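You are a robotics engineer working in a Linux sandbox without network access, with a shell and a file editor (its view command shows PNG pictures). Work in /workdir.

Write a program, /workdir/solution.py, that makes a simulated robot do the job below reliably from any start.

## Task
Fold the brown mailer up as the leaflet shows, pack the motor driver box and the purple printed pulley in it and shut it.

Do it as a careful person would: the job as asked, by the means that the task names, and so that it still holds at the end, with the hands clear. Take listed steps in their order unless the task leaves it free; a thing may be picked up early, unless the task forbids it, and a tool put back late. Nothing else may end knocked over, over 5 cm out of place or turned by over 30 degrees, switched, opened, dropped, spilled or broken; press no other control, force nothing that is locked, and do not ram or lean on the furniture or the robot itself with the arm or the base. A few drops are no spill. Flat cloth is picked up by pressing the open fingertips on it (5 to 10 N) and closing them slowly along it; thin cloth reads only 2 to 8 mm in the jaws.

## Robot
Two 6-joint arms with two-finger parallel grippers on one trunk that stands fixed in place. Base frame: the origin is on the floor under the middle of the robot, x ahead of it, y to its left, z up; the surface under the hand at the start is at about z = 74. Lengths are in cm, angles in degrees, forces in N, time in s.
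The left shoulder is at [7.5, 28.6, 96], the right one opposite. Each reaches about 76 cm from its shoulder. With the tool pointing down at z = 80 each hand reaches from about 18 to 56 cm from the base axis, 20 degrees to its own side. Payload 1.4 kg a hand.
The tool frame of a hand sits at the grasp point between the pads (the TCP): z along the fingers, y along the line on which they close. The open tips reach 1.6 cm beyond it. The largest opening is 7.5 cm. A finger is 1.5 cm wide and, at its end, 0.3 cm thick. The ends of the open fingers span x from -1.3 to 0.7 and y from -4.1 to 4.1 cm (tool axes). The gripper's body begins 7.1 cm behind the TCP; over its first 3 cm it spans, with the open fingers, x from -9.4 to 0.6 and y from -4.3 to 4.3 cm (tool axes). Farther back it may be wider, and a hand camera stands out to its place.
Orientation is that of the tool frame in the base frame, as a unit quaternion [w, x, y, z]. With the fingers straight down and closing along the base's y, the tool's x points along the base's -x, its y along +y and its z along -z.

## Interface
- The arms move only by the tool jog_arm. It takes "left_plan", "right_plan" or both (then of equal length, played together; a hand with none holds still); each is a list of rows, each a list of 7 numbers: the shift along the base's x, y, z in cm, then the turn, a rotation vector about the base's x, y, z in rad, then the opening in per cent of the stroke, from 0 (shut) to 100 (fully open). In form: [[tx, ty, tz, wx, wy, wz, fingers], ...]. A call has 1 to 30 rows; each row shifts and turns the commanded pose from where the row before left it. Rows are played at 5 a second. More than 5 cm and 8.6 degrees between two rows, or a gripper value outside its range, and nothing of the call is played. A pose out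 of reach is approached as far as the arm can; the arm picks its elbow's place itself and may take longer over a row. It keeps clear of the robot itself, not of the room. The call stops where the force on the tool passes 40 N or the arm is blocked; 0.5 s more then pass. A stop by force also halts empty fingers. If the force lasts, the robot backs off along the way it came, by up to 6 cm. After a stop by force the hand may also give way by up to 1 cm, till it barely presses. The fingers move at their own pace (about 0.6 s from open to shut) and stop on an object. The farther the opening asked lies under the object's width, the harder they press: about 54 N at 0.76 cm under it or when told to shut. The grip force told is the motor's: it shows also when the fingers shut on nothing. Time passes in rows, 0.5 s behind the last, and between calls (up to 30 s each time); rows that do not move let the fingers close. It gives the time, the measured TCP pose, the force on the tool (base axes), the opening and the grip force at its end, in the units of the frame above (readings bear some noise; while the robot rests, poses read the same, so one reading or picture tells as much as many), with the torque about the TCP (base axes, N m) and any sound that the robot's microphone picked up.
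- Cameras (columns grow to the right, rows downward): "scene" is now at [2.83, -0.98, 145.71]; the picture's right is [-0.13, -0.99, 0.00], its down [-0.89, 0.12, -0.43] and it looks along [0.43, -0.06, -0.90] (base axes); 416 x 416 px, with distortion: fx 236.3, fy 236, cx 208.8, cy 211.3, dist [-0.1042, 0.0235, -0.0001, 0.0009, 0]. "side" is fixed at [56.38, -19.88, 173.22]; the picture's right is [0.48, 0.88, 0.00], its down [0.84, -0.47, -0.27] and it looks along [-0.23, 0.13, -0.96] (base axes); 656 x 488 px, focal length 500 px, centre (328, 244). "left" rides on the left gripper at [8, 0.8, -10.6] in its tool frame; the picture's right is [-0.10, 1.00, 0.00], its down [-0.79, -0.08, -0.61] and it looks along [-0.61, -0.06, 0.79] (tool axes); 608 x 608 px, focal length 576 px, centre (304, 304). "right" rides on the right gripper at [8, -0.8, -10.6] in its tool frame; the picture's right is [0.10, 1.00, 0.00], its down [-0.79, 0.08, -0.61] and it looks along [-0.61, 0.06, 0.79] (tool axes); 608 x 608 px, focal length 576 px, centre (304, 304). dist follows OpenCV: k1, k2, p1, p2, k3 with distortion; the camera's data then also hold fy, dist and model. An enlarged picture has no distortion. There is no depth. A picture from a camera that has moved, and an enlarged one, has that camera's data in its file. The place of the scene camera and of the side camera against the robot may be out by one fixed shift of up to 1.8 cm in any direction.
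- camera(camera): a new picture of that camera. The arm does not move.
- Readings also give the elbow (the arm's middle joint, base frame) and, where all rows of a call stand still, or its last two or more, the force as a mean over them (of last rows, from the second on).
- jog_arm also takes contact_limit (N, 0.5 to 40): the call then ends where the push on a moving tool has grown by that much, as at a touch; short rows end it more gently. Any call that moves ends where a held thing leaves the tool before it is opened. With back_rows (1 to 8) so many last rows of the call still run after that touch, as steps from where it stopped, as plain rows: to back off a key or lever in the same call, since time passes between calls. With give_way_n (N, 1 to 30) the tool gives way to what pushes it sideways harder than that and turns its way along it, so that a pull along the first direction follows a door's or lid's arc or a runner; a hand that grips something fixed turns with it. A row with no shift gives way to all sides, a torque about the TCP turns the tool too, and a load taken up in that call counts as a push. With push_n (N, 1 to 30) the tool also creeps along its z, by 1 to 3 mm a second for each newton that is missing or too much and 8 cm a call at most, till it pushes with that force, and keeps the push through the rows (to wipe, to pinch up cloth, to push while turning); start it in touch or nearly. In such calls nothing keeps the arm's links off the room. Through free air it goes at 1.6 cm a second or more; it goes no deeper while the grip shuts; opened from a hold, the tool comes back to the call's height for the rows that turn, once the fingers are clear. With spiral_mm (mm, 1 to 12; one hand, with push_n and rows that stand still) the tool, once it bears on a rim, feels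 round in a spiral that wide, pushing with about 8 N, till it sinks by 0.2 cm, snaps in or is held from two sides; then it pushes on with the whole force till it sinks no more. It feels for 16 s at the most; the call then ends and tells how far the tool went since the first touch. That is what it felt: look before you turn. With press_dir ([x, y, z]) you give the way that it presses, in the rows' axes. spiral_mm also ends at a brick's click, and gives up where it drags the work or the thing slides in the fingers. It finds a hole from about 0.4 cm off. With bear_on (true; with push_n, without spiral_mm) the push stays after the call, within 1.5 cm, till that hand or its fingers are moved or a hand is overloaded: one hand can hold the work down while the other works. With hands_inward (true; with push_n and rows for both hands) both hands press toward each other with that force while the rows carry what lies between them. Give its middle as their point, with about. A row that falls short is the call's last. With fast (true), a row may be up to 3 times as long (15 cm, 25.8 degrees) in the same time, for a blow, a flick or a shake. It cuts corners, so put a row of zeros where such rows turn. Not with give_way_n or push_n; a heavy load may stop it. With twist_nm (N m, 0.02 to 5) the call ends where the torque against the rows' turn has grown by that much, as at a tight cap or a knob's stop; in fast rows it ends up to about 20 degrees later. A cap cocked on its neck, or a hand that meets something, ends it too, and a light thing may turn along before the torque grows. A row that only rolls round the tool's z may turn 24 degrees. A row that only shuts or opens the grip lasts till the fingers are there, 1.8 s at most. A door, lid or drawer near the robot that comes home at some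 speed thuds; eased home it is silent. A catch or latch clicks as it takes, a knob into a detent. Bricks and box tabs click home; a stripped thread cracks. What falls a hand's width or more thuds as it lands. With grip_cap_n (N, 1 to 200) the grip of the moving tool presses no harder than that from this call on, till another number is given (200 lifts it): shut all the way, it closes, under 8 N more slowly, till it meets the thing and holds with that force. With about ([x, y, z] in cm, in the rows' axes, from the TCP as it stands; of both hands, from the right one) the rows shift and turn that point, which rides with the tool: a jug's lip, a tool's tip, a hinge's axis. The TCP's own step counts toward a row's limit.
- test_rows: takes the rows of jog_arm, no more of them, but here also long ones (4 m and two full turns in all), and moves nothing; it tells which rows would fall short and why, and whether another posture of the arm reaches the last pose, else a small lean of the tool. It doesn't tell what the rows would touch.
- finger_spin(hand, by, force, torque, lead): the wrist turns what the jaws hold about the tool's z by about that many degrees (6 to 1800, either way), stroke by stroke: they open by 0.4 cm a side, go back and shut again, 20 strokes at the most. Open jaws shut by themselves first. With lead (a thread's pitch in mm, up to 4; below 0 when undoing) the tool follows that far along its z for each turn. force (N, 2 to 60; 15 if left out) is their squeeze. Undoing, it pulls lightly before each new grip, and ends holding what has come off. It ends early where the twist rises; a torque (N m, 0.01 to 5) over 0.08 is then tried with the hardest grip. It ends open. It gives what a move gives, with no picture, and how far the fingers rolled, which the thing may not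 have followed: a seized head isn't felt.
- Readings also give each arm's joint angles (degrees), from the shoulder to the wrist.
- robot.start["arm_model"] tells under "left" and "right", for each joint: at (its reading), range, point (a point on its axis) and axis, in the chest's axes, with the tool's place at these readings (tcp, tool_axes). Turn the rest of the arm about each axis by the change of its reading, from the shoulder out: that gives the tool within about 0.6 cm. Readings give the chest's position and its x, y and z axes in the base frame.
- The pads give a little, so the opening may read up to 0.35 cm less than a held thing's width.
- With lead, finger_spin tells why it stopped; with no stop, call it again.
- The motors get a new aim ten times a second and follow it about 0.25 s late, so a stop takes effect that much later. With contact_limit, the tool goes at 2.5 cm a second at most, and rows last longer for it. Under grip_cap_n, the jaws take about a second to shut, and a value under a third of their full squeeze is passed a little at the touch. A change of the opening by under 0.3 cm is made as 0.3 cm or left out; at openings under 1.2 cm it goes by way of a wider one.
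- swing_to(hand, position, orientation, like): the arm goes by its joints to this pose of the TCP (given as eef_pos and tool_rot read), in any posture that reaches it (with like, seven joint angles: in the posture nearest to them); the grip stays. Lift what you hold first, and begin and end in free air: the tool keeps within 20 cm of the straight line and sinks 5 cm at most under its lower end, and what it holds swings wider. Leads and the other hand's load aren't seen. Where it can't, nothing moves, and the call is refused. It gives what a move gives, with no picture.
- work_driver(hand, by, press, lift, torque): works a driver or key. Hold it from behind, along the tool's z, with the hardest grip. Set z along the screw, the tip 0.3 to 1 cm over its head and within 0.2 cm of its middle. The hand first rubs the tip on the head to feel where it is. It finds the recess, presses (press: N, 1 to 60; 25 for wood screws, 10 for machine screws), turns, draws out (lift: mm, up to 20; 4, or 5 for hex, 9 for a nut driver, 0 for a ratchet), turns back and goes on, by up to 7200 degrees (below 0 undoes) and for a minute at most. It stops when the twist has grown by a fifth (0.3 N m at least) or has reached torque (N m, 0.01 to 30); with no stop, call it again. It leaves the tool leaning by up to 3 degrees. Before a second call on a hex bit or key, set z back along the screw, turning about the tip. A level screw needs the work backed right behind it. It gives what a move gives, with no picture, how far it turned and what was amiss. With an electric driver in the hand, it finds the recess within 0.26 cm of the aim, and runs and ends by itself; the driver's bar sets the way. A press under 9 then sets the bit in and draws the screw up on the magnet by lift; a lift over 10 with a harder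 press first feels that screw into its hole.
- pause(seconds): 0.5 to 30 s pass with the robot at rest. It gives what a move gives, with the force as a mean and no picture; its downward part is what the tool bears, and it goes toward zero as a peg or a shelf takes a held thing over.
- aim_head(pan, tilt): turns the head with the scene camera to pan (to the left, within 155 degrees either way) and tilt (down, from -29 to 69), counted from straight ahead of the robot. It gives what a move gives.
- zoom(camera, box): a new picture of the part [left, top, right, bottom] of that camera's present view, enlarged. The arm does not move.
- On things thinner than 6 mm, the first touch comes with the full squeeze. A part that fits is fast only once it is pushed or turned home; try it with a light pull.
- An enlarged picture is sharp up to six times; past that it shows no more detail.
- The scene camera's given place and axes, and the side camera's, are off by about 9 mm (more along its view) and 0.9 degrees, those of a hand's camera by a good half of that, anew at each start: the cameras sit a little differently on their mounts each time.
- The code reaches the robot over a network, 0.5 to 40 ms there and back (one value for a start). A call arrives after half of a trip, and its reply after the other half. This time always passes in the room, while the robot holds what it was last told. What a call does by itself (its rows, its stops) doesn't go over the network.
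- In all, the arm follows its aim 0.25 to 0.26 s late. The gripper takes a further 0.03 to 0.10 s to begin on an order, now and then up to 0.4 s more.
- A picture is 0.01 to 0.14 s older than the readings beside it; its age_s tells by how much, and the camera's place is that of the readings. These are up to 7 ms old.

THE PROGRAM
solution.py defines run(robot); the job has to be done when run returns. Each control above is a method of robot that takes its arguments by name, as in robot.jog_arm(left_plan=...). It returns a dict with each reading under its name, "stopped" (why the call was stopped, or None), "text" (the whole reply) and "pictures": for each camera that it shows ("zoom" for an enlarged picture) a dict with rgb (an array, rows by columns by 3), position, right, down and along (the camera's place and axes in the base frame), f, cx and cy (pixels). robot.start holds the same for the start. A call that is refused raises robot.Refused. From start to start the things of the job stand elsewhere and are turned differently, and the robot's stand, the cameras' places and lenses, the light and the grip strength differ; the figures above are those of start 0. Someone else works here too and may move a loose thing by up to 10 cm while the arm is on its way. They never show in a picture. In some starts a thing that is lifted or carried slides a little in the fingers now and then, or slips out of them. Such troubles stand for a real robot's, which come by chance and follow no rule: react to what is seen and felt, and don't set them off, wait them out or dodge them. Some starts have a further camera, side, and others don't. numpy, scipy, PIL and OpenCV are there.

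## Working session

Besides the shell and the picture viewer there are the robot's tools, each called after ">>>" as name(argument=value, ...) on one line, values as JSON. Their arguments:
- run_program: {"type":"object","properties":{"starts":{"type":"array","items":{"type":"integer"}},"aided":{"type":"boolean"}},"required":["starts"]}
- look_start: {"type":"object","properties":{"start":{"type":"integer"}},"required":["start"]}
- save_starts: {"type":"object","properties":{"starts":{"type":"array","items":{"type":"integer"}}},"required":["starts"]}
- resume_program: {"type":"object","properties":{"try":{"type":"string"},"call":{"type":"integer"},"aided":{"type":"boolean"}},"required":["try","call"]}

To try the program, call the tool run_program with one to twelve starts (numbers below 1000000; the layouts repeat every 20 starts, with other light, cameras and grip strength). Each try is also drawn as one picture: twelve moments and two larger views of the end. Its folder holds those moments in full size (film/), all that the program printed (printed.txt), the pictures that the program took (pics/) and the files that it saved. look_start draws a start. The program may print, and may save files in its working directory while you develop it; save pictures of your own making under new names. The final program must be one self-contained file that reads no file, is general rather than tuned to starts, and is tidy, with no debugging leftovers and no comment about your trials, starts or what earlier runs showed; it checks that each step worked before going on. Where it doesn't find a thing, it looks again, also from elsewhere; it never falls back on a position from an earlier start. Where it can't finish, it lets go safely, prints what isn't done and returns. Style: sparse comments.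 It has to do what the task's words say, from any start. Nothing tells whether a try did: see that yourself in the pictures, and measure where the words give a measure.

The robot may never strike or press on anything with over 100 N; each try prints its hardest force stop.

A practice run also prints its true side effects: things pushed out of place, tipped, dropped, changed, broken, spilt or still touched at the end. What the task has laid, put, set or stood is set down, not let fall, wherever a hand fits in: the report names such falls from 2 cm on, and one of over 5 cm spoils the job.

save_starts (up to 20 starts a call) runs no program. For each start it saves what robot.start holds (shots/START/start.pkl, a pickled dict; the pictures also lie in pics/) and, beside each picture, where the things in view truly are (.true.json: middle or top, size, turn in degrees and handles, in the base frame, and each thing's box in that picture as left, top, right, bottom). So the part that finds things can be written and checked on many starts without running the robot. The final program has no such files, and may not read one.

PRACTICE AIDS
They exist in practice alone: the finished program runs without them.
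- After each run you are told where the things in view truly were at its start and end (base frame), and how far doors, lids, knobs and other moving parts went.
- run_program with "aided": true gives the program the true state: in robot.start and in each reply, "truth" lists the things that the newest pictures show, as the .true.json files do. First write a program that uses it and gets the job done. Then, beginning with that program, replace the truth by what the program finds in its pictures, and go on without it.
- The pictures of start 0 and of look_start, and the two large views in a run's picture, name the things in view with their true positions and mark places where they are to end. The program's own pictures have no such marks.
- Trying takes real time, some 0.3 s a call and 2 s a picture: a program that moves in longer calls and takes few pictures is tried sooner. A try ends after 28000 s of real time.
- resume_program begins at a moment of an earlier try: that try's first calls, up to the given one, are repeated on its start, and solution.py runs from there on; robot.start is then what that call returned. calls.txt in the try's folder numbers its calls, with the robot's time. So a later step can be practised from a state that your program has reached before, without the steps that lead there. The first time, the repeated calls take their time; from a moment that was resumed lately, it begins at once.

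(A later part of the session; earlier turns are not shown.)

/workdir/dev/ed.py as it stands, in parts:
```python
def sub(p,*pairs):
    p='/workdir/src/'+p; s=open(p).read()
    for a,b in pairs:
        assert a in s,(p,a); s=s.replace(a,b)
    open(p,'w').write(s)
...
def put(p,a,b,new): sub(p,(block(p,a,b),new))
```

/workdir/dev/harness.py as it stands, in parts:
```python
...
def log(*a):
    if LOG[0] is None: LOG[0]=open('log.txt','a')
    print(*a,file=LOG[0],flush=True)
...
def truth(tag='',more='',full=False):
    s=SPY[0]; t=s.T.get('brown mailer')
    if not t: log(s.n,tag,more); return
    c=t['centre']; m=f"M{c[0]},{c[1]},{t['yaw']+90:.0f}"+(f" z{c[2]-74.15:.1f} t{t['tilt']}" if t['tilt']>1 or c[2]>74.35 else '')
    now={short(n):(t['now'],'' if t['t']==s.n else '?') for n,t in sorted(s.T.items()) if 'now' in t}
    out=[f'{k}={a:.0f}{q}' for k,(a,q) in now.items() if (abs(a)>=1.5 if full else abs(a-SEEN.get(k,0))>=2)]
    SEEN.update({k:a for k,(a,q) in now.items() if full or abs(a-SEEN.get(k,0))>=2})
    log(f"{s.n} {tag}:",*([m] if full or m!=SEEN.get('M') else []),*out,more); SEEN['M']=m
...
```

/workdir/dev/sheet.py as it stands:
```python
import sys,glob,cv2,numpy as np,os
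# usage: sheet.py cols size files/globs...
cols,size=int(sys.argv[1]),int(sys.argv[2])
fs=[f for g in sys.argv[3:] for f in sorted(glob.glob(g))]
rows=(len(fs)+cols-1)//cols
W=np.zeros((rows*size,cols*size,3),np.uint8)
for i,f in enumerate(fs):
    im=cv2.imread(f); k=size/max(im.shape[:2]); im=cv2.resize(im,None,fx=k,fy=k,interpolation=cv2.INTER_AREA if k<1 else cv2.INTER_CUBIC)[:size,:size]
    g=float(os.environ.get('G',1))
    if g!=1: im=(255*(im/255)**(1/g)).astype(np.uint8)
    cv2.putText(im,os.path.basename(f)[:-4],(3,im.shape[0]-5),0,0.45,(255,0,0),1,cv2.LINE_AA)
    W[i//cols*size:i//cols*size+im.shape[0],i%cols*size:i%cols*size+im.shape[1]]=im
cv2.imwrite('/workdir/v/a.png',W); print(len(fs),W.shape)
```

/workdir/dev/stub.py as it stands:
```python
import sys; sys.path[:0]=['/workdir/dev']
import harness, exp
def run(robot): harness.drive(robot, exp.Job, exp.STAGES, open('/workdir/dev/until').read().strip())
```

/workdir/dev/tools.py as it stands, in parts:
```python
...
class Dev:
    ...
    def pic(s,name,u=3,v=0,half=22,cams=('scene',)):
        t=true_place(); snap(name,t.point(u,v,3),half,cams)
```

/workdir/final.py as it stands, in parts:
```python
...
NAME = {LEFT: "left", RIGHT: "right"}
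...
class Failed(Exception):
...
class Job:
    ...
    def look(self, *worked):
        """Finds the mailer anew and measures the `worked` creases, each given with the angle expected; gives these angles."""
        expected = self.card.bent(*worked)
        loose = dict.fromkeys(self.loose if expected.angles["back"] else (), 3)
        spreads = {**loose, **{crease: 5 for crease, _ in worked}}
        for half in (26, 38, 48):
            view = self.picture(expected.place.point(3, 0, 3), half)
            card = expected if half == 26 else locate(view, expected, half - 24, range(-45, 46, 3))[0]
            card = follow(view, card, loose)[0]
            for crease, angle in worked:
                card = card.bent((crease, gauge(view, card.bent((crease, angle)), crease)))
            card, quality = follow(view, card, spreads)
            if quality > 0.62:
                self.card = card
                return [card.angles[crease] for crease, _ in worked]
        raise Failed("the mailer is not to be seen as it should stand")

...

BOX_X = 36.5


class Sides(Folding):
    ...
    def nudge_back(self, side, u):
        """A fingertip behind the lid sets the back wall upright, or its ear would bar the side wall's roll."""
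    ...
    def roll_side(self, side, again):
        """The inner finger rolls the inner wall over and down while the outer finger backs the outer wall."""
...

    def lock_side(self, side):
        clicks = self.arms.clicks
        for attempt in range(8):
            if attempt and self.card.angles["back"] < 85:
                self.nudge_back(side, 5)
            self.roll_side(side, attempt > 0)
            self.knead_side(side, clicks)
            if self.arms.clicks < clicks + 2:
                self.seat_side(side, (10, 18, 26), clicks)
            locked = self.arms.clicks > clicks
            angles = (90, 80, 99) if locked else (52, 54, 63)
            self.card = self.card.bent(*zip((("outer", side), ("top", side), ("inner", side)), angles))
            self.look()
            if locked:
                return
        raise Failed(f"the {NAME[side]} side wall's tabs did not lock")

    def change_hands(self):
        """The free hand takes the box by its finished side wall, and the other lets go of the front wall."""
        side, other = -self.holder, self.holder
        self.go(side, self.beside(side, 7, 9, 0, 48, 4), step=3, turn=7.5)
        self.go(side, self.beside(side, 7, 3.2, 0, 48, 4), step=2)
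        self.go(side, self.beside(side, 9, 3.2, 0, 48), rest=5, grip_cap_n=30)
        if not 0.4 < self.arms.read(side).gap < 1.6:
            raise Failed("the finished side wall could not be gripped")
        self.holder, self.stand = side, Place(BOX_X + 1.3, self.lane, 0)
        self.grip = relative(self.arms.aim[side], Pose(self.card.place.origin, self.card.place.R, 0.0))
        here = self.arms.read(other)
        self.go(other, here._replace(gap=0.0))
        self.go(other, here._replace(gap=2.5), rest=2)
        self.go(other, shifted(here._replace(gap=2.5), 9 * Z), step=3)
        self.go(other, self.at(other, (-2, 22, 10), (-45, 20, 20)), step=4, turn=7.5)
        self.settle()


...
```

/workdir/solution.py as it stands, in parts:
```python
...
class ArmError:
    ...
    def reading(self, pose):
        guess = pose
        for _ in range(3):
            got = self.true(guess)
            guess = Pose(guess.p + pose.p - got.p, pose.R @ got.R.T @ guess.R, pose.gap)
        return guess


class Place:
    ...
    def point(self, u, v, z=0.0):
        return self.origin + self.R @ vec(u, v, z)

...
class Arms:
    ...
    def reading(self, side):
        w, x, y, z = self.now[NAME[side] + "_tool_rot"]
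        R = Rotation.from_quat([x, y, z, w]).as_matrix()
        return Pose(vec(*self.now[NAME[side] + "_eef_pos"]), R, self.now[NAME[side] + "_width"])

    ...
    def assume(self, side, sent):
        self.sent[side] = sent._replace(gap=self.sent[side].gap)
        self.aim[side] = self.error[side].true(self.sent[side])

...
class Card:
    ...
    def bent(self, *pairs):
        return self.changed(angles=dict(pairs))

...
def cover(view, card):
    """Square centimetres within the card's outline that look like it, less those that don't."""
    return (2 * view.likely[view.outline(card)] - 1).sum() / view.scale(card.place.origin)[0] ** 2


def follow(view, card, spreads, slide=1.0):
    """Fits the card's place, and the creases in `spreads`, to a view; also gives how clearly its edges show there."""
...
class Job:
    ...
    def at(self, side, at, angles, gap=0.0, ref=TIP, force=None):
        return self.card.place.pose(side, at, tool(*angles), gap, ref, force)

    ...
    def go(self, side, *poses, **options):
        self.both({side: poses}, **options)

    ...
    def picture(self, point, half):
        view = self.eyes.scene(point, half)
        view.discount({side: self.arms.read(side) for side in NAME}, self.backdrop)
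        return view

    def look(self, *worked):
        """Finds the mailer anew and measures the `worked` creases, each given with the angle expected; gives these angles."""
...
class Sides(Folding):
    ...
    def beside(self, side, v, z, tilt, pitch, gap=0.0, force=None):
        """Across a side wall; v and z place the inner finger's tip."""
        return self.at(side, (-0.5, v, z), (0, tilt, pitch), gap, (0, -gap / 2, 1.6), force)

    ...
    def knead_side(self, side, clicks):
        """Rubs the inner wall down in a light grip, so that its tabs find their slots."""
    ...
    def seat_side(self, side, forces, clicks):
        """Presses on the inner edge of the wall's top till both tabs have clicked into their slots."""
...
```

```bash
cd /workdir/runs/129_start277 && tail -22 calls.txt | tr '\n' ';'; echo; ls pics | grep png | tail -9 | tr '\n' ' '; cd pics; python3 /workdir/dev/sheet.py 3 480 $(ls *zoom.png | tail -6); sed -n 60,200p /workdir/src/view.py
```

```text
231 337.7 s jog_arm;232 339.6 s jog_arm;233 345.2 s jog_arm;234 347.1 s jog_arm;235 348.1 s jog_arm;236 349.2 s jog_arm;237 352.5 s jog_arm;238 353.4 s jog_arm;239 355.0 s jog_arm;240 356.3 s jog_arm;241 357.6 s jog_arm;242 359.8 s jog_arm;243 359.8 s zoom;244 360.0 s zoom;245 360.3 s zoom;246 361.4 s jog_arm;247 363.0 s jog_arm;248 364.3 s jog_arm;249 367.9 s jog_arm;250 369.2 s jog_arm;251 369.9 s jog_arm;252 372.7 s jog_arm;
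205_zoom.png 216_zoom.png 227_zoom.png 246_zoom.png 251_zoom.png 254_zoom.png 281_zoom.png 282_zoom.png 283_zoom.png 6 (960, 1440, 3)
        """Marks what tells nothing of the card: what the arms and the robot's beam cover, and what is brown without it."""
        for side, pose in hands.items():
            for centres, radius in arm_shapes(side, pose):
                if ((centres - self.eye) @ self.axes[2]).min() > 5:
                    ring = np.array([(cos(a), sin(a)) for a in range(0, 360, 30)]) * (radius + 0.5)
                    points = self.project(centres)[:, None] + self.scale(centres)[:, None, None] * ring
                    cv2.fillConvexPoly(self.hidden, cv2.convexHull(points.reshape(-1, 2).astype(np.int32)), 1)
        pixels = np.moveaxis(np.indices(self.hidden.shape)[::-1], 0, -1)
        self.hidden[self.on_plane(pixels.reshape(-1, 2), 96)[:, 0].reshape(self.hidden.shape) < 14.4] = 1
        on_table = self.on_plane(pixels.reshape(-1, 2), TABLE)
        behind = sample(backdrop.likely, backdrop.project(on_table).reshape(pixels.shape)) if backdrop else 0
        self.likely = np.where(self.hidden, 0.5, self.brown * (1 - behind / 2))

    def without(self, card):
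        """Leaves the card out of what is brown, so that the view can serve as a backdrop."""
        self.likely = cv2.dilate(self.brown * (1 - cv2.dilate(self.outline(card).astype(np.uint8), np.ones((7, 7)))), np.ones((3, 3)))
        return self

    def holds(self, pixels, margin=2):
        within = ((pixels > margin) & (pixels < vec(*self.rgb.shape[1::-1]) - 1 - margin)).all(-1)
        column, row = np.moveaxis(pixels * within[..., None], -1, 0).astype(int)
        return within & (self.hidden[row, column] == 0)


def sample(image, pixels):
    pixels = pixels.astype(np.float32)
    return cv2.remap(image, pixels[..., 0], pixels[..., 1], cv2.INTER_LINEAR, borderMode=cv2.BORDER_REPLICATE)


class Edges:
    """The edges of the card that a view should show."""

    def __init__(self, view, card):
        normals = card.R[:, :, 2]
        face = np.sign(np.einsum("ij,ij->i", normals, view.eye - card.t))
        local = np.c_[RIM_AT, face[RIM_PANEL] * THICK / 2]
        P = card.points(RIM_PANEL, local)
        out = np.einsum("nij,nj->ni", card.R[RIM_PANEL][:, :, :2], RIM_OUT)
        along = np.cross(normals[RIM_PANEL], out)
        pixel = view.project(P)
        way = (view.project(P + 0.1 * along) - pixel)[:, ::-1] * (1, -1)
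        way /= np.linalg.norm(way, axis=1, keepdims=True) + 1e-9
        spread = np.einsum("ni,ni->n", view.project(P + 0.1 * out) - pixel, way) / (0.1 * view.scale(P))
        way *= np.sign(spread)[:, None]
        bent = np.einsum("ni,ni->n", normals[RIM_PANEL], normals[RIM_BEYOND]) < cos(35)
        keep = np.flatnonzero(view.holds(pixel) & ((RIM_BEYOND < 0) | bent) & (np.abs(spread) > 0.08))
        gap = 0.4 / np.linalg.norm(P[keep] - view.eye, axis=1)
        front = card.hits(view.eye, P[keep] - 0.15 * out[keep])
        front[np.arange(len(keep)), RIM_PANEL[keep]] = np.inf
        keep = keep[front.min(1) > 1 - gap]
        beside = P[keep] + 0.1 * (way[keep] @ view.axes[:2])
        behind = card.hits(view.eye, beside)
        behind[np.arange(len(keep)), RIM_PANEL[keep]] = np.inf
        self.free = np.isinf(behind.min(1))
        self.panel, self.local, self.pixel, self.way = RIM_PANEL[keep], local[keep], pixel[keep], way[keep]
        self.scale, self.view = view.scale(P[keep]), view

    def strengths(self, offsets):
        """How much the picture looks like each edge at these offsets (cm) across it."""
        at = self.pixel[:, None] + self.way[:, None] * (self.scale[:, None] * offsets)[..., None]
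        step = 1.6 * self.way[:, None]
        inner, outer = sample(self.view.brown, at - step), sample(self.view.brown, at + step)
        shade = sample(self.view.light, at - step) - sample(self.view.light, at + step)
        outline = np.maximum(inner - outer, inner * np.clip(shade, 0, 0.6) / 0.6)
        overlap = inner * np.clip(np.abs(shade), 0, 0.25) / 0.25
        return np.where(self.free[:, None], outline, 0.7 * overlap) * self.view.holds(at)

    def find(self, reach):
        """Moves each edge to where the picture shows it, within reach (cm); gives how clearly it shows."""
        offsets = np.linspace(-reach, reach, 2 * int(min(reach * self.scale.max(), 40)) + 3)
        strength = self.strengths(offsets)
        rating = cv2.GaussianBlur((strength * np.exp(-0.5 * (offsets / reach) ** 2)).astype(np.float32), (5, 1), 1.0)
        best = rating.argmax(1)
        self.found = self.pixel + self.way * (self.scale * offsets[best])[:, None]
        self.weight = np.clip((strength[np.arange(len(best)), best] - 0.15) / 0.35, 0, 1)
        return self.weight

    def misfit(self, view, card):
        d = view.project(card.points(self.panel, self.local)) - self.found
        return self.weight * np.einsum("ni,ni->n", d, self.way) / self.scale


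def fit(model, start, spread, reaches, guess=None, trust=0.0):
    """Fits the numbers that `model` turns into (view, card) pairs; `spread` tells how far each may be off `start`."""
    spread = vec(*spread)
    x, unit = np.zeros(len(start)) if guess is None else (guess - start) / spread, np.eye(len(start))
    for reach in reaches:
        edges = [Edges(view, card) for view, card in model(start + x * spread)]
        for e in edges:
            e.find(reach)

        def misfit(x):
            return np.concatenate([e.misfit(*pair) for e, pair in zip(edges, model(start + x * spread))])

        off, step, prior = misfit(x), np.zeros(len(x)), (0.12 * reach) ** 2 + trust
        slope = np.array([(misfit(x + 0.01 * d) - off) / 0.01 for d in unit])
        for _ in range(5):
            weighted = slope / (1 + ((off + step @ slope) / (0.25 * reach)) ** 2)
            step = -np.linalg.solve(weighted @ slope.T + prior * unit, weighted @ off + prior * x)
        x = x + step
    shown = np.concatenate([Edges(view, card).find(0.15) for view, card in model(start + x * spread)] + [[0]])
    return start + x * spread, shown.mean()


def cover(view, card):
    """Square centimetres within the card's outline that look like it, less those that don't."""
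    return (2 * view.likely[view.outline(card)] - 1).sum() / view.scale(card.place.origin)[0] ** 2


def follow(view, card, spreads, slide=1.0):
    """Fits the card's place, and the creases in `spreads`, to a view; also gives how clearly its edges show there."""
    spread = vec(slide, slide, 3 * slide, *spreads.values())

    def model(x):
        return card.changed(x[:3], {name: card.angles[name] + by for name, by in zip(spreads, x[3:])})

    x = np.zeros(len(spread))
    for size in (0.7, 0.7, 0.35):
        for way in np.diag(spread):
            tries = x + np.outer(vec(0, -1, 1, -2, 2) * size, way)
            x = max(tries, key=lambda t: cover(view, model(t)) - 2 * np.sum((t / spread) ** 2))
    x, quality = fit(lambda x: [(view, model(x))], np.zeros(len(x)), spread, (1.0, 0.7, 0.5, 0.35, 0.25), x, 0.1)
    return model(x), quality


def gauge(view, card, crease):
    """The angle at which a crease best explains the view; where little shows, the one it has."""
    def rating(by):
        bent = card.changed(angles={crease: card.angles[crease] + by})
        return cover(view, bent) + 1.5 * (Edges(view, bent).find(0.2) - 0.6).sum() - 2 * min((by / 8) ** 2, 2)

    lowest = -36 if "ear" in crease[0] else -4
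    return card.angles[crease] + max((by for by in range(-132, 100, 4) if lowest <= card.angles[crease] + by < 110), key=rating)
```

View /workdir/v/a.png

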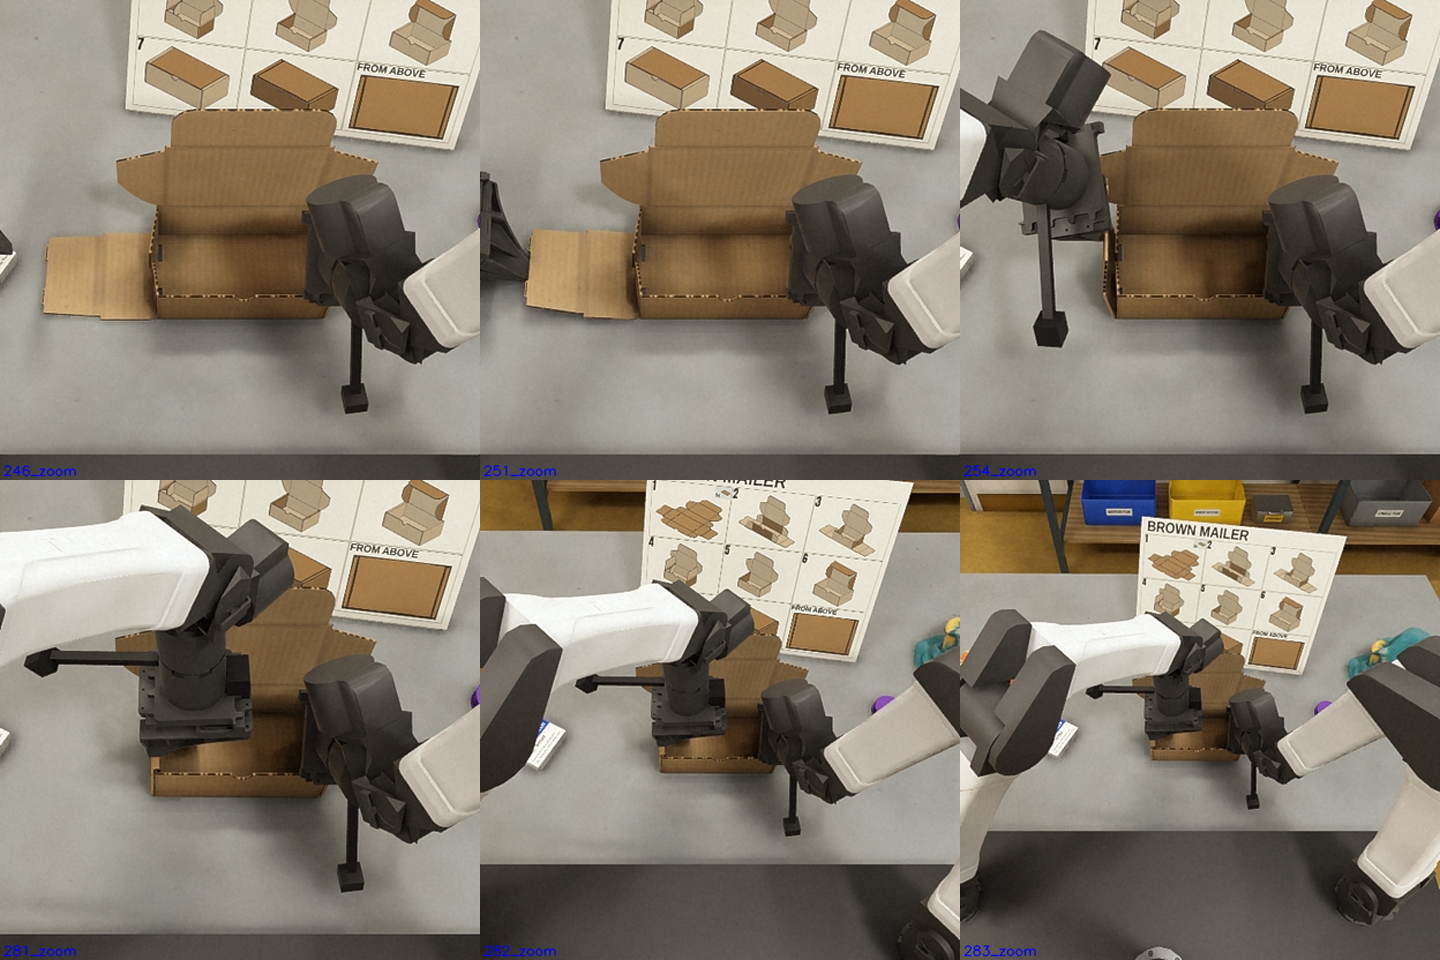

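```bash
cd /workdir && echo lock2 > dev/until && cp dev/stub.py solution.py
```

```text
(no output)
```

>>> run_program(starts=[277], aided=true)

```text
start 277: the program ran to its end; ended at 346 s after 245 calls; force stops 0; side effects: post box right side is still touched; post box right inner is still touched; picture: runs/130_start277/film.png
truly, at the start (base frame, cm): brown mailer middle [30.2, -12.8, 74.1], turned -88.0 degrees; motor driver box middle [39.1, 21.2, 74.9], turned -29.0 degrees; brown mailer inside top [30.6, -12.8, 74.3], turned -88.0 degrees; purple printed pulley middle [46.4, -39.6, 74.8], turned 173.0 degrees; brown mailer left wall top middle [29.7, 2.8, 74.1], turned to 0.0 degrees (shut 90.0, open 0.0); brown mailer left inner wall middle [29.6, 6.0, 74.1], turned to 0.0 degrees (shut 90.0, open 0.0); brown mailer left outer wall middle [29.8, -0.5, 74.1], turned to -0.0 degrees (shut 90.0, open 0.0); brown mailer left front ear middle [21.6, -1.7, 74.1], turned to -0.0 degrees (shut 90.0, open 0.0); brown mailer left back ear middle [38.0, -1.1, 74.1], turned to 0.0 degrees (shut 90.0, open 0.0); brown mailer front wall middle [21.9, -13.1, 74.1], turned to 0.0 degrees (shut 90.0, open 0.0); brown mailer left lid wing middle [46.4, -1.9, 74.1], turned to 0.0 degrees (shut 90.0, open 0.0); brown mailer back wall middle [38.6, -12.5, 74.1], turned to -0.0 degrees (shut 90.0, open 0.0); brown mailer lid middle [46.7, -12.2, 74.1], turned to -0.0 degrees (shut 90.0, open 0.0); brown mailer right front ear middle [22.4, -24.4, 74.1], turned to -0.0 degrees (shut 90.0, open 0.0); brown mailer right outer wall middle [30.6, -25.1, 74.1], turned to -0.0 degrees (shut 90.0, open 0.0); brown mailer right inner wall middle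 [30.8, -31.6, 74.1], turned to 0.0 degrees (shut 90.0, open 0.0)
truly, at the end (base frame, cm): brown mailer middle [40.0, -8.3, 74.1], turned -90.0 degrees; motor driver box middle [39.1, 21.2, 74.9], turned -29.0 degrees; brown mailer inside top [40.4, -8.3, 74.3], turned -90.0 degrees; purple printed pulley middle [46.4, -39.6, 74.8], turned 173.0 degrees; brown mailer right front ear middle [36.8, -17.2, 77.0], turned to 90.0 degrees (shut 90.0, open 0.0); brown mailer right inner wall middle [39.9, -16.9, 77.3], turned to 99.7 degrees (shut 90.0, open 0.0); brown mailer right outer wall middle [39.9, -17.6, 77.1], turned to 90.4 degrees (shut 90.0, open 0.0); brown mailer right wall top middle [39.9, -17.2, 80.1], turned to 80.7 degrees (shut 90.0, open 0.0); brown mailer left wall top middle [40.0, 0.7, 80.1], turned to 81.4 degrees (shut 90.0, open 0.0); brown mailer right back ear middle [43.0, -17.3, 77.0], turned to 90.0 degrees (shut 90.0, open 0.0); brown mailer left inner wall middle [40.0, 0.4, 77.3], turned to 97.8 degrees (shut 90.0, open 0.0); brown mailer left front ear middle [37.0, 0.8, 77.0], turned to 89.5 degrees (shut 90.0, open 0.0); brown mailer left outer wall middle [40.0, 1.1, 77.1], turned to 89.6 degrees (shut 90.0, open 0.0); brown mailer left lid wing middle [45.5, 2.0, 85.3], turned to 0.1 degrees (shut 90.0, open 0.0); brown mailer left back ear middle [43.1, 0.7, 77.0], turned to 89.5 degrees (shut 90.0, open 0.0); brown mailer front wall middle [34.5, -8.2, 77.1], turned to 89.1 degrees (shut 90.0, open 0.0)
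truly, parts that move: brown mailer left wall top turns from 90 (shut) to 0 (open) degrees: 0 at the start, -0.2 to 99.4 on the way, 81.4 at the end; brown mailer left inner wall turns from 90 (shut) to 0 (open) degrees: 0 at the start, 0 to 109.3 on the way, 97.8 at the end; brown mailer left outer wall turns from 90 (shut) to 0 (open) degrees: -0 at the start, -0 to 90.4 on the way, 89.6 at the end; brown mailer left front ear turns from 90 (shut) to 0 (open) degrees: -0 at the start, -0 to 162.5 on the way, 89.5 at the end; brown mailer left back ear turns from 90 (shut) to 0 (open) degrees: 0 at the start, -47.6 to 157.1 on the way, 89.5 at the end; brown mailer front wall turns from 90 (shut) to 0 (open) degrees: 0 at the start, 0 to 89.1 on the way, 89.1 at the end; brown mailer left lid wing turns from 90 (shut) to 0 (open) degrees: 0 at the start, 0 to 0.1 on the way, 0.1 at the end; brown mailer back wall turns from 90 (shut) to 0 (open) degrees: -0 at the start, -0 to 154.9 on the way, 88.7 at the end
```

```bash
cd /workdir && cp final.py solution.py && echo none > dev/until && grep -E "^(misses|mount)" runs/130_start277/log.txt | cut -c1-240; cut -c1-210 runs/130_start277/log.txt | sed -n '/CK raise2/,$p' | head -45; sed -n 1,25p src/pack.py
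```

```text
mount [  8.02   0.74 -10.26] [0.93 0.91 0.85 0.62 0.82 0.8  0.69 0.81 0.91 0.72]
mount [  8.34  -0.5  -10.67] [0.86 0.81 0.88 0.58 0.83 0.84 0.72 0.72 0.94 0.86 0.93]
misses [0.26 0.08 0.19 0.22 0.19 0.16 0.41 0.33 0.18 0.23 0.12 0.09 0.25 0.15 0.08 0.13 0.14 0.47 0.09 0.18 0.04] [ 3.04 -0.91 -0.35 -0.15] sag [0.1  0.1  0.11 0.7  0.09 0.64] [0.1  0.05 0.1  0.54 0.26 0.63]
CK raise2 call 234 clock 331 real 23
235 roll_s128: M39.8,-8.1,0 Linner=12 Louter=90 Ltop=73 | l -0.7,7.1,5.9 e-0.1,0.2,0.2 r-0,-0,-0 F-3,4,4 w5.8 f+/Louter0.3@0 f-/Linner*@-0
236 roll_s129: M39.8,-8.2,0 Linner=32 Ltop=99 | l -0.5,7.4,3.8 e0.1,-0.3,0.9 r-2,-1,-0 F-2,4,4 w4.0 f+/Lfear0.2@1 f+/Louter*@1 f+/Ltop*@2 f-/Linner0.1@0
237 roll_s130: M39.9,-8.2,0 Linner=51 | l -0.4,8.0,2.6 e0.3,-0.3,0.8 r-1,-1,0 F-4,3,2 w3.9 f+/Louter*@3 f+/Ltop*@3 f-/Linner0.1@0
238 roll_s132: M39.9,-8.3,0 Linner=60 | l -0.3,8.3,2.8 e0.4,-0.4,0.0 r-1,-1,0 F3,-2,1 w3.0 f+/Lfear0.3@2 f+/Louter*@2 f+/Ltop*@3 f-/Linner0.1@0
239 roll_s133: M40.0,-8.4,-1 Linner=109 Ltop=71 | l -0.5,8.9,2.9 e0.4,-0.7,0.1 r-3,-1,1 F2,-1,1 w1.3 f+/Lfear*@3 f+/Louter*@2 f+/Ltop*@3 f+/Linner0.2@4 f-/Linner0.2@-0
   !! 240 ['heard: click, click', 'stopped in row 6 (left hand): the held thing left the tool; the commanded pose is now the measured one']
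241 roll_s134: M40.0,-8.3,0 Linner=99 Ltop=81 | l -1.2,9.0,1.4 e0.8,-0.9,0.5 r-2,-1,0 F-3,3,2 w1.2 f+/Lfear0.2@4 f+/Louter*@3 f+/Ltop*@4 f-/Linner0.1@0
242 knead_144: | l -1.1,9.1,1.0 e-0.3,0.0,-0.5 r1,1,-0 F2,-1,-1 w4.0 
243 knead_145: | l -1.1,9.2,8.5 e-0.3,0.1,-0.5 r0,1,-0 F-0,-0,-2 w4.0 
244 look lock_side d0.3 y-1 q0.91
245 =lock2: M40.0,-8.3,0 back=89? front=89 Lbe=90 Lfe=90 Linner=98 Louter=90 Ltop=81 Rbe=90 Rfe=90 Rinner=100 Rwing=2? Router=90 Rtop=81 
CK lock2 call 245 clock 346 real 38
from sides import *

GRASP_Z, GRASP_PITCH, RESTING_U = 0.55, 26, 0.8


class Packing(Sides):
    def let_go_of_box(self):
        """Lets go of the side wall, and presses it home again in case the grip has eased its tabs."""
        side = self.holder
        self.go(-side, self.at(-side, (-3, 22, 12), (0, 0, 20), OPEN), step=4, turn=7.5)
        self.steady(force=0)
        self.arms.grip(side, 3.5, grip_cap_n=200)
        self.go(side, shifted(self.arms.aim[side], 8 * Z), step=3)
        self.look()
        self.seat_side(side, (10, 18), self.arms.clicks)
        self.go(side, self.at(side, (-3, 22, 12), (0, 0, 20), OPEN), step=4)
        self.park()

    def in_box(self, place):
        u, v, _ = self.card.place.local(place.origin)
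        return abs(u) < WALL_U and abs(v) < SIDE_V

    def grasp_for(self, kind, place):
        """The grasp across the thing that leaves the arm most room."""
        side, options = kind.side, []
```

```bash
cd /workdir && cmp final.py solution.py && echo same; cat dev/until; ls -t dev/ck | head -3; sed -n '218,246p' runs/129_start277/calls.txt | tr '\n' ';'; echo; grep -n "^CK" runs/130_start277/log.txt | tail -4; cat dev/ed.py
```

```text
same
none
346.3_37.5_-0.9_84.9_37.3_-16.3_78.8.pkl
331.1_37.7_1.5_87.3_37.3_-16.2_78.8.pkl
319.7_37.1_17.0_84.8_37.1_-16.1_78.8.pkl
218 315.2 s jog_arm;219 315.3 s zoom;220 318.1 s jog_arm;221 319.9 s jog_arm;222 321.5 s jog_arm;223 322.5 s jog_arm;224 324.0 s jog_arm;225 326.3 s jog_arm;226 327.0 s jog_arm;227 328.7 s jog_arm;228 330.6 s jog_arm;229 334.7 s jog_arm;230 336.2 s jog_arm;231 337.7 s jog_arm;232 339.6 s jog_arm;233 345.2 s jog_arm;234 347.1 s jog_arm;235 348.1 s jog_arm;236 349.2 s jog_arm;237 352.5 s jog_arm;238 353.4 s jog_arm;239 355.0 s jog_arm;240 356.3 s jog_arm;241 357.6 s jog_arm;242 359.8 s jog_arm;243 359.8 s zoom;244 360.0 s zoom;245 360.3 s zoom;246 361.4 s jog_arm;
157:CK change_hands call 207 clock 289 real 21
173:CK ears2 call 225 clock 320 real 48
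183:CK raise2 call 234 clock 331 real 23
195:CK lock2 call 245 clock 346 real 38
def sub(p,*pairs):
    p='/workdir/src/'+p; s=open(p).read()
    for a,b in pairs:
        assert a in s,(p,a); s=s.replace(a,b)
    open(p,'w').write(s)
def block(p,a,b=None):
    s=open('/workdir/src/'+p).read(); i=s.index(a); return s[i:s.index(b,i) if b else None]
def put(p,a,b,new): sub(p,(block(p,a,b),new))
```

```bash
cd /workdir/dev && cp exp_base.py exp.py && cat >> exp.py <<'EOF'
class Job(Job):
    def hyp(s,side):
        for name,angles in (('locked',(90,80,99)),('open',(52,54,63))):
            keep=s.card; c=s.card.bent(*zip((("outer", side), ("top", side), ("inner", side)), angles))
            v=s.picture(c.place.point(3,0,3),26); c2,q=follow(v,c,dict.fromkeys(s.loose,3))
            log('hyp',name,'q%.2f'%q,'cover %.1f'%cover(v,c2))
    def stuck(s):
        side=-s.lead; s.arms.assume(side,s.arms.reading(side)); s.arms.sent[side]=s.arms.sent[side]._replace(gap=3.0); s.arms.assume(side,s.arms.reading(side))
        truth('stuck',full=True); s.hyp(side)
        s.go(side, s.at(side, (-1, 24, 9), (0, 45, 15)), step=4, turn=7.5); s.hyp(side)
        s.card=s.card.bent(*zip((("outer", side), ("top", side), ("inner", side)), (90,80,99))); s.look()
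        s.pic('stuck',0,side*8,8,('scene','side'))
        clicks=s.arms.clicks
        s.go(side, s.beside(side, 7, 9, 0, 26, 4), step=3, turn=7.5)
        s.go(side, s.beside(side, 7, 3, 0, 26, 4), step=2)
        s.knead_side(side,clicks)
        if s.arms.clicks<clicks+2: s.seat_side(side,(10,18,26),clicks)
STAGES=STAGES[:STAGES.index('lock2')]+['stuck']
EOF
echo /workdir/dev/ck/331.1_37.7_1.5_87.3_37.3_-16.2_78.8.pkl > force_ck; cp stub.py ../solution.py
```

```text
(no output)
```

>>> resume_program(try="129_start277", call=242, aided=true)

```text
start 277: the program ran to its end; ended at 379 s after 17 calls; force stops 0; side effects: post box right side is still touched; post box right inner is still touched; picture: runs/131_start277/film.png
truly, at the start (base frame, cm): brown mailer middle [30.2, -12.8, 74.1], turned -88.0 degrees; motor driver box middle [39.1, 21.2, 74.9], turned -29.0 degrees; brown mailer inside top [30.6, -12.8, 74.3], turned -88.0 degrees; purple printed pulley middle [46.4, -39.6, 74.8], turned 173.0 degrees; brown mailer left wall top middle [29.7, 2.8, 74.1], turned to 0.0 degrees (shut 90.0, open 0.0); brown mailer left inner wall middle [29.6, 6.0, 74.1], turned to 0.0 degrees (shut 90.0, open 0.0); brown mailer left outer wall middle [29.8, -0.5, 74.1], turned to -0.0 degrees (shut 90.0, open 0.0); brown mailer left front ear middle [21.6, -1.7, 74.1], turned to -0.0 degrees (shut 90.0, open 0.0); brown mailer left back ear middle [38.0, -1.1, 74.1], turned to 0.0 degrees (shut 90.0, open 0.0); brown mailer front wall middle [21.9, -13.1, 74.1], turned to 0.0 degrees (shut 90.0, open 0.0); brown mailer left lid wing middle [46.4, -1.9, 74.1], turned to 0.0 degrees (shut 90.0, open 0.0); brown mailer back wall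 middle [38.6, -12.5, 74.1], turned to -0.0 degrees (shut 90.0, open 0.0); brown mailer lid middle [46.7, -12.2, 74.1], turned to -0.0 degrees (shut 90.0, open 0.0); brown mailer right front ear middle [22.4, -24.4, 74.1], turned to -0.0 degrees (shut 90.0, open 0.0); brown mailer right outer wall middle [30.6, -25.1, 74.1], turned to -0.0 degrees (shut 90.0, open 0.0); brown mailer right inner wall middle [30.8, -31.6, 74.1], turned to 0.0 degrees (shut 90.0, open 0.0)
truly, at the end (base frame, cm): brown mailer middle [39.7, -8.4, 74.1], turned -90.0 degrees; motor driver box middle [39.1, 21.2, 74.9], turned -29.0 degrees; brown mailer inside top [40.1, -8.4, 74.3], turned -90.0 degrees; purple printed pulley middle [46.4, -39.6, 74.8], turned 173.0 degrees; brown mailer right front ear middle [36.6, -17.4, 77.0], turned to 89.8 degrees (shut 90.0, open 0.0); brown mailer right inner wall middle [39.7, -17.1, 77.3], turned to 100.1 degrees (shut 90.0, open 0.0); brown mailer right outer wall middle [39.7, -17.7, 77.1], turned to 90.3 degrees (shut 90.0, open 0.0); brown mailer right wall top middle [39.7, -17.4, 80.1], turned to 80.3 degrees (shut 90.0, open 0.0); brown mailer left wall top middle [39.8, 0.6, 80.1], turned to 79.5 degrees (shut 90.0, open 0.0); brown mailer right back ear middle [42.8, -17.4, 77.0], turned to 89.8 degrees (shut 90.0, open 0.0); brown mailer left lid wing middle [45.3, 1.9, 85.3], turned to 0.1 degrees (shut 90.0, open 0.0); brown mailer left inner wall middle [39.8, 0.2, 77.3], turned to 99.7 degrees (shut 90.0, open 0.0); brown mailer left outer wall middle [39.8, 0.9, 77.1], turned to 89.6 degrees (shut 90.0, open 0.0); brown mailer left front ear middle [36.7, 0.6, 77.0], turned to 89.5 degrees (shut 90.0, open 0.0); brown mailer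 left back ear middle [42.9, 0.6, 77.0], turned to 89.5 degrees (shut 90.0, open 0.0); brown mailer front wall middle [34.3, -8.4, 77.1], turned to 88.9 degrees (shut 90.0, open 0.0)
truly, parts that move: brown mailer left wall top turns from 90 (shut) to 0 (open) degrees: 0 at the start, -0.2 to 99.4 on the way, 79.5 at the end; brown mailer left inner wall turns from 90 (shut) to 0 (open) degrees: 0 at the start, 0 to 110.8 on the way, 99.7 at the end; brown mailer left outer wall turns from 90 (shut) to 0 (open) degrees: -0 at the start, -0 to 90.4 on the way, 89.6 at the end; brown mailer left front ear turns from 90 (shut) to 0 (open) degrees: -0 at the start, -0 to 163.7 on the way, 89.5 at the end; brown mailer left back ear turns from 90 (shut) to 0 (open) degrees: 0 at the start, -47.1 to 157.4 on the way, 89.5 at the end; brown mailer front wall turns from 90 (shut) to 0 (open) degrees: 0 at the start, 0 to 88.9 on the way, 88.9 at the end; brown mailer left lid wing turns from 90 (shut) to 0 (open) degrees: 0 at the start, 0 to 0.2 on the way, 0.1 at the end; brown mailer back wall turns from 90 (shut) to 0 (open) degrees: -0 at the start, -0 to 154.7 on the way, 88.4 at the end
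```

```bash
cd /workdir && cp final.py solution.py; cut -c1-200 runs/131_start277/log.txt; ls runs/131_start277/s
```

```text
resumed after raise2 234
234 stuck: M39.7,-8.4,0 back=89? front=89 Lbe=90 Lfe=90 Linner=108 Louter=90 Ltop=70 Rbe=90 Rfe=90 Rinner=100 Rwing=2? Router=90 Rtop=80 
hyp locked q0.89 cover 169.5
hyp open q0.58 cover 148.3
237 stuck35: | l -0.7,24.0,9.3 e0.2,-0.2,0.3 r1,-0,0 F2,-0,-0 w0.0 
hyp locked q0.90 cover 401.7
hyp open q0.64 cover 361.0
240 look stuck d0.2 y-1 q0.90
243 stuck39: | l -0.3,8.8,9.8 e0.3,-0.1,0.8 r0,-1,-0 F-4,5,-1 w4.0 
244 stuck40: | l -0.4,8.5,4.0 e0.2,-0.4,1.0 r-0,-1,-0 F2,-1,2 w4.0 
245 knead_140: | l -0.4,8.5,3.2 e0.3,-0.1,0.7 r0,-0,-0 F-1,0,1 w1.8 f+/Lfear0.2@1 f+/Lbear0.3@1 f+/Louter*@1 f+/Ltop*@3
246 knead_141: Linner=111 | l -0.3,8.8,3.2 e0.3,-0.2,0.8 r-0,-0,1 F1,2,1 w1.0 f+/Lfear*@2 f+/Lbear0.3@1 f+/Louter*@1 f+/Ltop*@3 f+/Linner0.3@3 f-/Linner0.3@0
   !! 247 ['heard: click, click']
247 knead_142: Linner=101 Ltop=80 | l -0.7,8.6,2.7 e3.6,-3.1,4.7 r-6,-8,1 F-1,1,14 w1.0 f+/Lfear*@1 f+/Louter*@1 f+/Ltop*@3 f+/Linner0.2@3
248 knead_143: | l -0.3,8.7,3.2 e0.3,-0.2,0.4 r-1,-1,1 F1,0,-1 w0.9 f+/Lfear*@1 f+/Lbear0.2@1 f+/Louter*@1 f+/Ltop*@3 f+/Linner0.2@3 f-/Linner0.3@0
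249 knead_144: | l -0.4,8.5,2.1 e0.2,-0.4,0.6 r1,-1,0 F-1,0,1 w4.0 
250 knead_145: | l -0.4,8.9,9.3 e0.3,-0.0,0.3 r1,-0,0 F0,0,-2 w4.0 
251 =stuck: M39.7,-8.4,0 back=88? front=89 Lbe=90 Lfe=90 Linner=100 Louter=90 Ltop=80 Rbe=90 Rfe=90 Rinner=100 Router=90 Rtop=80 
CK stuck call 251 clock 379 real 40
241_stuckc.png
242_stucki.png
```

```bash
cd /workdir/dev && cp ../final.py final_run129.py && python3 - <<'EOF'
from ed import *
put('sides.py','    def lock_side(self, side):','    def change_hands','''    def with_side(self, side, angles):
        return self.card.bent(*zip((("outer", side), ("top", side), ("inner", side)), angles))

    def stays_rolled(self, side):
        """Looks whether a side wall that has not locked still stands rolled over the ears, or has sprung open."""
        self.go(side, self.at(side, (-1, 24, 9), (0, 45, 15)), step=4, turn=7.5)
        view = self.picture(self.card.place.point(3, 0, 3), 26)
        rolled, sprung = (follow(view, self.with_side(side, angles), {"back": 3})[0] for angles in (ROLLED, SPRUNG))
        stays = cover(view, rolled) > cover(view, sprung)
        self.card = rolled if stays else sprung
        self.look()
        return stays

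    def lock_side(self, side):
        clicks = self.arms.clicks
        self.roll_side(side, again=False)
        for _ in range(8):
            self.knead_side(side, clicks)
            if self.arms.clicks < clicks + 2:
                self.seat_side(side, (10, 18, 26), clicks)
            if self.arms.clicks > clicks:
                self.card = self.with_side(side, ROLLED)
                self.look()
                return
            if self.stays_rolled(side):
                self.go(side, self.beside(side, 7, 9, 0, 26, 4), step=3, turn=7.5)
                self.go(side, self.beside(side, 7, 3, 0, 26, 4), step=2)
            else:
                if self.card.angles["back"] < 85:
                    self.nudge_back(side, 5)
                self.roll_side(side, again=True)
        raise Failed(f"the {NAME[side]} side wall's tabs did not lock")

''')
sub('sides.py',('BOX_X = 36.5\n','BOX_X = 36.5\nROLLED, SPRUNG = (90, 80, 99), (52, 54, 63)\n'))
sub('job.py',('for half in (26, 38, 48):','for half, enough in ((26, 0.62), (38, 0.62), (48, 0.62), (26, 0.5)):'),('if quality > 0.62:','if quality > enough:'))
EOF
cp exp_base.py exp.py && cat >> exp.py <<'EOF'
class Job(Job):
    def stays_rolled(s,side):
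        r=super().stays_rolled(side); truth('STAYS %s'%r,full=True); return r
    def stuck(s):
        side=-s.lead; s.arms.sent[side]=s.arms.sent[side]._replace(gap=3.0); s.arms.assume(side,s.arms.reading(side))
        skip={'roll_side','knead_side','seat_side'}
        for n in list(skip):
            def once(*a,n=n,**k): delattr(s,n)
            setattr(s,n,once)
        s.lock_side(side)
STAGES=STAGES[:STAGES.index('lock2')]+['stuck']
EOF
cp stub.py ../solution.py
```

```text
(no output)
```

>>> resume_program(try="129_start277", call=242, aided=true)

```text
start 277: the program ran to its end; ended at 379 s after 13 calls; force stops 0; side effects: post box right side is still touched; post box right inner is still touched; picture: runs/132_start277/film.png
truly, at the start (base frame, cm): brown mailer middle [30.2, -12.8, 74.1], turned -88.0 degrees; motor driver box middle [39.1, 21.2, 74.9], turned -29.0 degrees; brown mailer inside top [30.6, -12.8, 74.3], turned -88.0 degrees; purple printed pulley middle [46.4, -39.6, 74.8], turned 173.0 degrees; brown mailer left wall top middle [29.7, 2.8, 74.1], turned to 0.0 degrees (shut 90.0, open 0.0); brown mailer left inner wall middle [29.6, 6.0, 74.1], turned to 0.0 degrees (shut 90.0, open 0.0); brown mailer left outer wall middle [29.8, -0.5, 74.1], turned to -0.0 degrees (shut 90.0, open 0.0); brown mailer left front ear middle [21.6, -1.7, 74.1], turned to -0.0 degrees (shut 90.0, open 0.0); brown mailer left back ear middle [38.0, -1.1, 74.1], turned to 0.0 degrees (shut 90.0, open 0.0); brown mailer front wall middle [21.9, -13.1, 74.1], turned to 0.0 degrees (shut 90.0, open 0.0); brown mailer left lid wing middle [46.4, -1.9, 74.1], turned to 0.0 degrees (shut 90.0, open 0.0); brown mailer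 back wall middle [38.6, -12.5, 74.1], turned to -0.0 degrees (shut 90.0, open 0.0); brown mailer lid middle [46.7, -12.2, 74.1], turned to -0.0 degrees (shut 90.0, open 0.0); brown mailer right front ear middle [22.4, -24.4, 74.1], turned to -0.0 degrees (shut 90.0, open 0.0); brown mailer right outer wall middle [30.6, -25.1, 74.1], turned to -0.0 degrees (shut 90.0, open 0.0); brown mailer right inner wall middle [30.8, -31.6, 74.1], turned to 0.0 degrees (shut 90.0, open 0.0)
truly, at the end (base frame, cm): brown mailer middle [39.8, -8.4, 74.1], turned -90.0 degrees; motor driver box middle [39.1, 21.2, 74.9], turned -29.0 degrees; brown mailer inside top [40.2, -8.4, 74.3], turned -90.0 degrees; purple printed pulley middle [46.4, -39.6, 74.8], turned 173.0 degrees; brown mailer right front ear middle [36.6, -17.4, 77.0], turned to 89.7 degrees (shut 90.0, open 0.0); brown mailer right inner wall middle [39.7, -17.1, 77.3], turned to 100.2 degrees (shut 90.0, open 0.0); brown mailer right outer wall middle [39.7, -17.7, 77.1], turned to 90.2 degrees (shut 90.0, open 0.0); brown mailer right wall top middle [39.7, -17.4, 80.1], turned to 80.2 degrees (shut 90.0, open 0.0); brown mailer left wall top middle [39.8, 0.6, 80.1], turned to 79.7 degrees (shut 90.0, open 0.0); brown mailer left inner wall middle [39.8, 0.2, 77.3], turned to 99.5 degrees (shut 90.0, open 0.0); brown mailer left outer wall middle [39.8, 1.0, 77.1], turned to 89.6 degrees (shut 90.0, open 0.0); brown mailer left front ear middle [36.8, 0.6, 77.0], turned to 89.5 degrees (shut 90.0, open 0.0); brown mailer front wall middle [34.3, -8.4, 77.1], turned to 88.9 degrees (shut 90.0, open 0.0); brown mailer right lid wing middle [45.2, -18.8, 85.3], turned to 1.3 degrees (shut 90.0, open 0.0); brown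 mailer lid middle [45.3, -8.4, 85.3], turned to 1.1 degrees (shut 90.0, open 0.0); brown mailer back wall middle [45.2, -8.4, 77.1], turned to 88.9 degrees (shut 90.0, open 0.0)
truly, parts that move: brown mailer left wall top turns from 90 (shut) to 0 (open) degrees: 0 at the start, 0 to 79.7 on the way, 79.7 at the end; brown mailer left inner wall turns from 90 (shut) to 0 (open) degrees: 0 at the start, 0 to 110.8 on the way, 99.5 at the end; brown mailer left outer wall turns from 90 (shut) to 0 (open) degrees: -0 at the start, -0 to 90.4 on the way, 89.6 at the end; brown mailer left front ear turns from 90 (shut) to 0 (open) degrees: -0 at the start, -0 to 90 on the way, 89.5 at the end; brown mailer left back ear turns from 90 (shut) to 0 (open) degrees: 0 at the start, 0 to 0 on the way, 0 at the end; brown mailer front wall turns from 90 (shut) to 0 (open) degrees: 0 at the start, 0 to 88.9 on the way, 88.9 at the end; brown mailer left lid wing turns from 90 (shut) to 0 (open) degrees: 0 at the start, 0 to 0.1 on the way, 0.1 at the end; brown mailer back wall turns from 90 (shut) to 0 (open) degrees: -0 at the start, -0 to 88.9 on the way, 88.9 at the end
```

```bash
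cd /workdir/dev && cut -c1-150 ../runs/132_start277/log.txt | grep -E "STAYS|!!|look|LOOK|FAIL|=stuck"; rm force_ck; cp exp_base.py exp.py && cat >> exp.py <<'EOF'
class Job(Job):
    def stays_rolled(s,side):
        r=super().stays_rolled(side); truth('STAYS %s'%r,full=True); return r
    def sprung(s):
        side=-s.lead; real=s.go; n=[0]
        def roll(side,again):
            del s.roll_side
            def go(*a,**k):
                n[0]+=1
                if n[0]<=5: real(*a,**k)
            s.go=go; s.roll_side(side,again); del s.go
            s.go(side, s.beside(side, 7, 3, 0, 26, 4), rest=1); s.go(side, s.beside(side, 7, 9, 0, 26, 4), step=3)
        s.roll_side=roll
        def once(*a,**k): del s.knead_side
        s.knead_side=once
        def once2(*a,**k): del s.seat_side
        s.seat_side=once2
        s.lock_side(side)
STAGES=STAGES[:STAGES.index('lock2')]+['sprung']
EOF
```

```text
237 look stays_rolled d0.2 y-1 q0.90
237 STAYS True: M39.7,-8.4,0 back=88 front=89 Lbe=88? Lfe=90 Linner=108? Louter=90 Ltop=70 Rbe=90? Rfe=90 Rinner=100 Router=90 Rtop=80 
   !! 242 ['heard: click, click']
246 look lock_side d0.2 y-1 q0.90
247 =stuck: M39.8,-8.4,0 back=89? front=89 Lbe=88? Lfe=90 Linner=100 Louter=90 Ltop=80 Rbe=90? Rfe=90 Rinner=100 Router=90 Rtop=80 
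```

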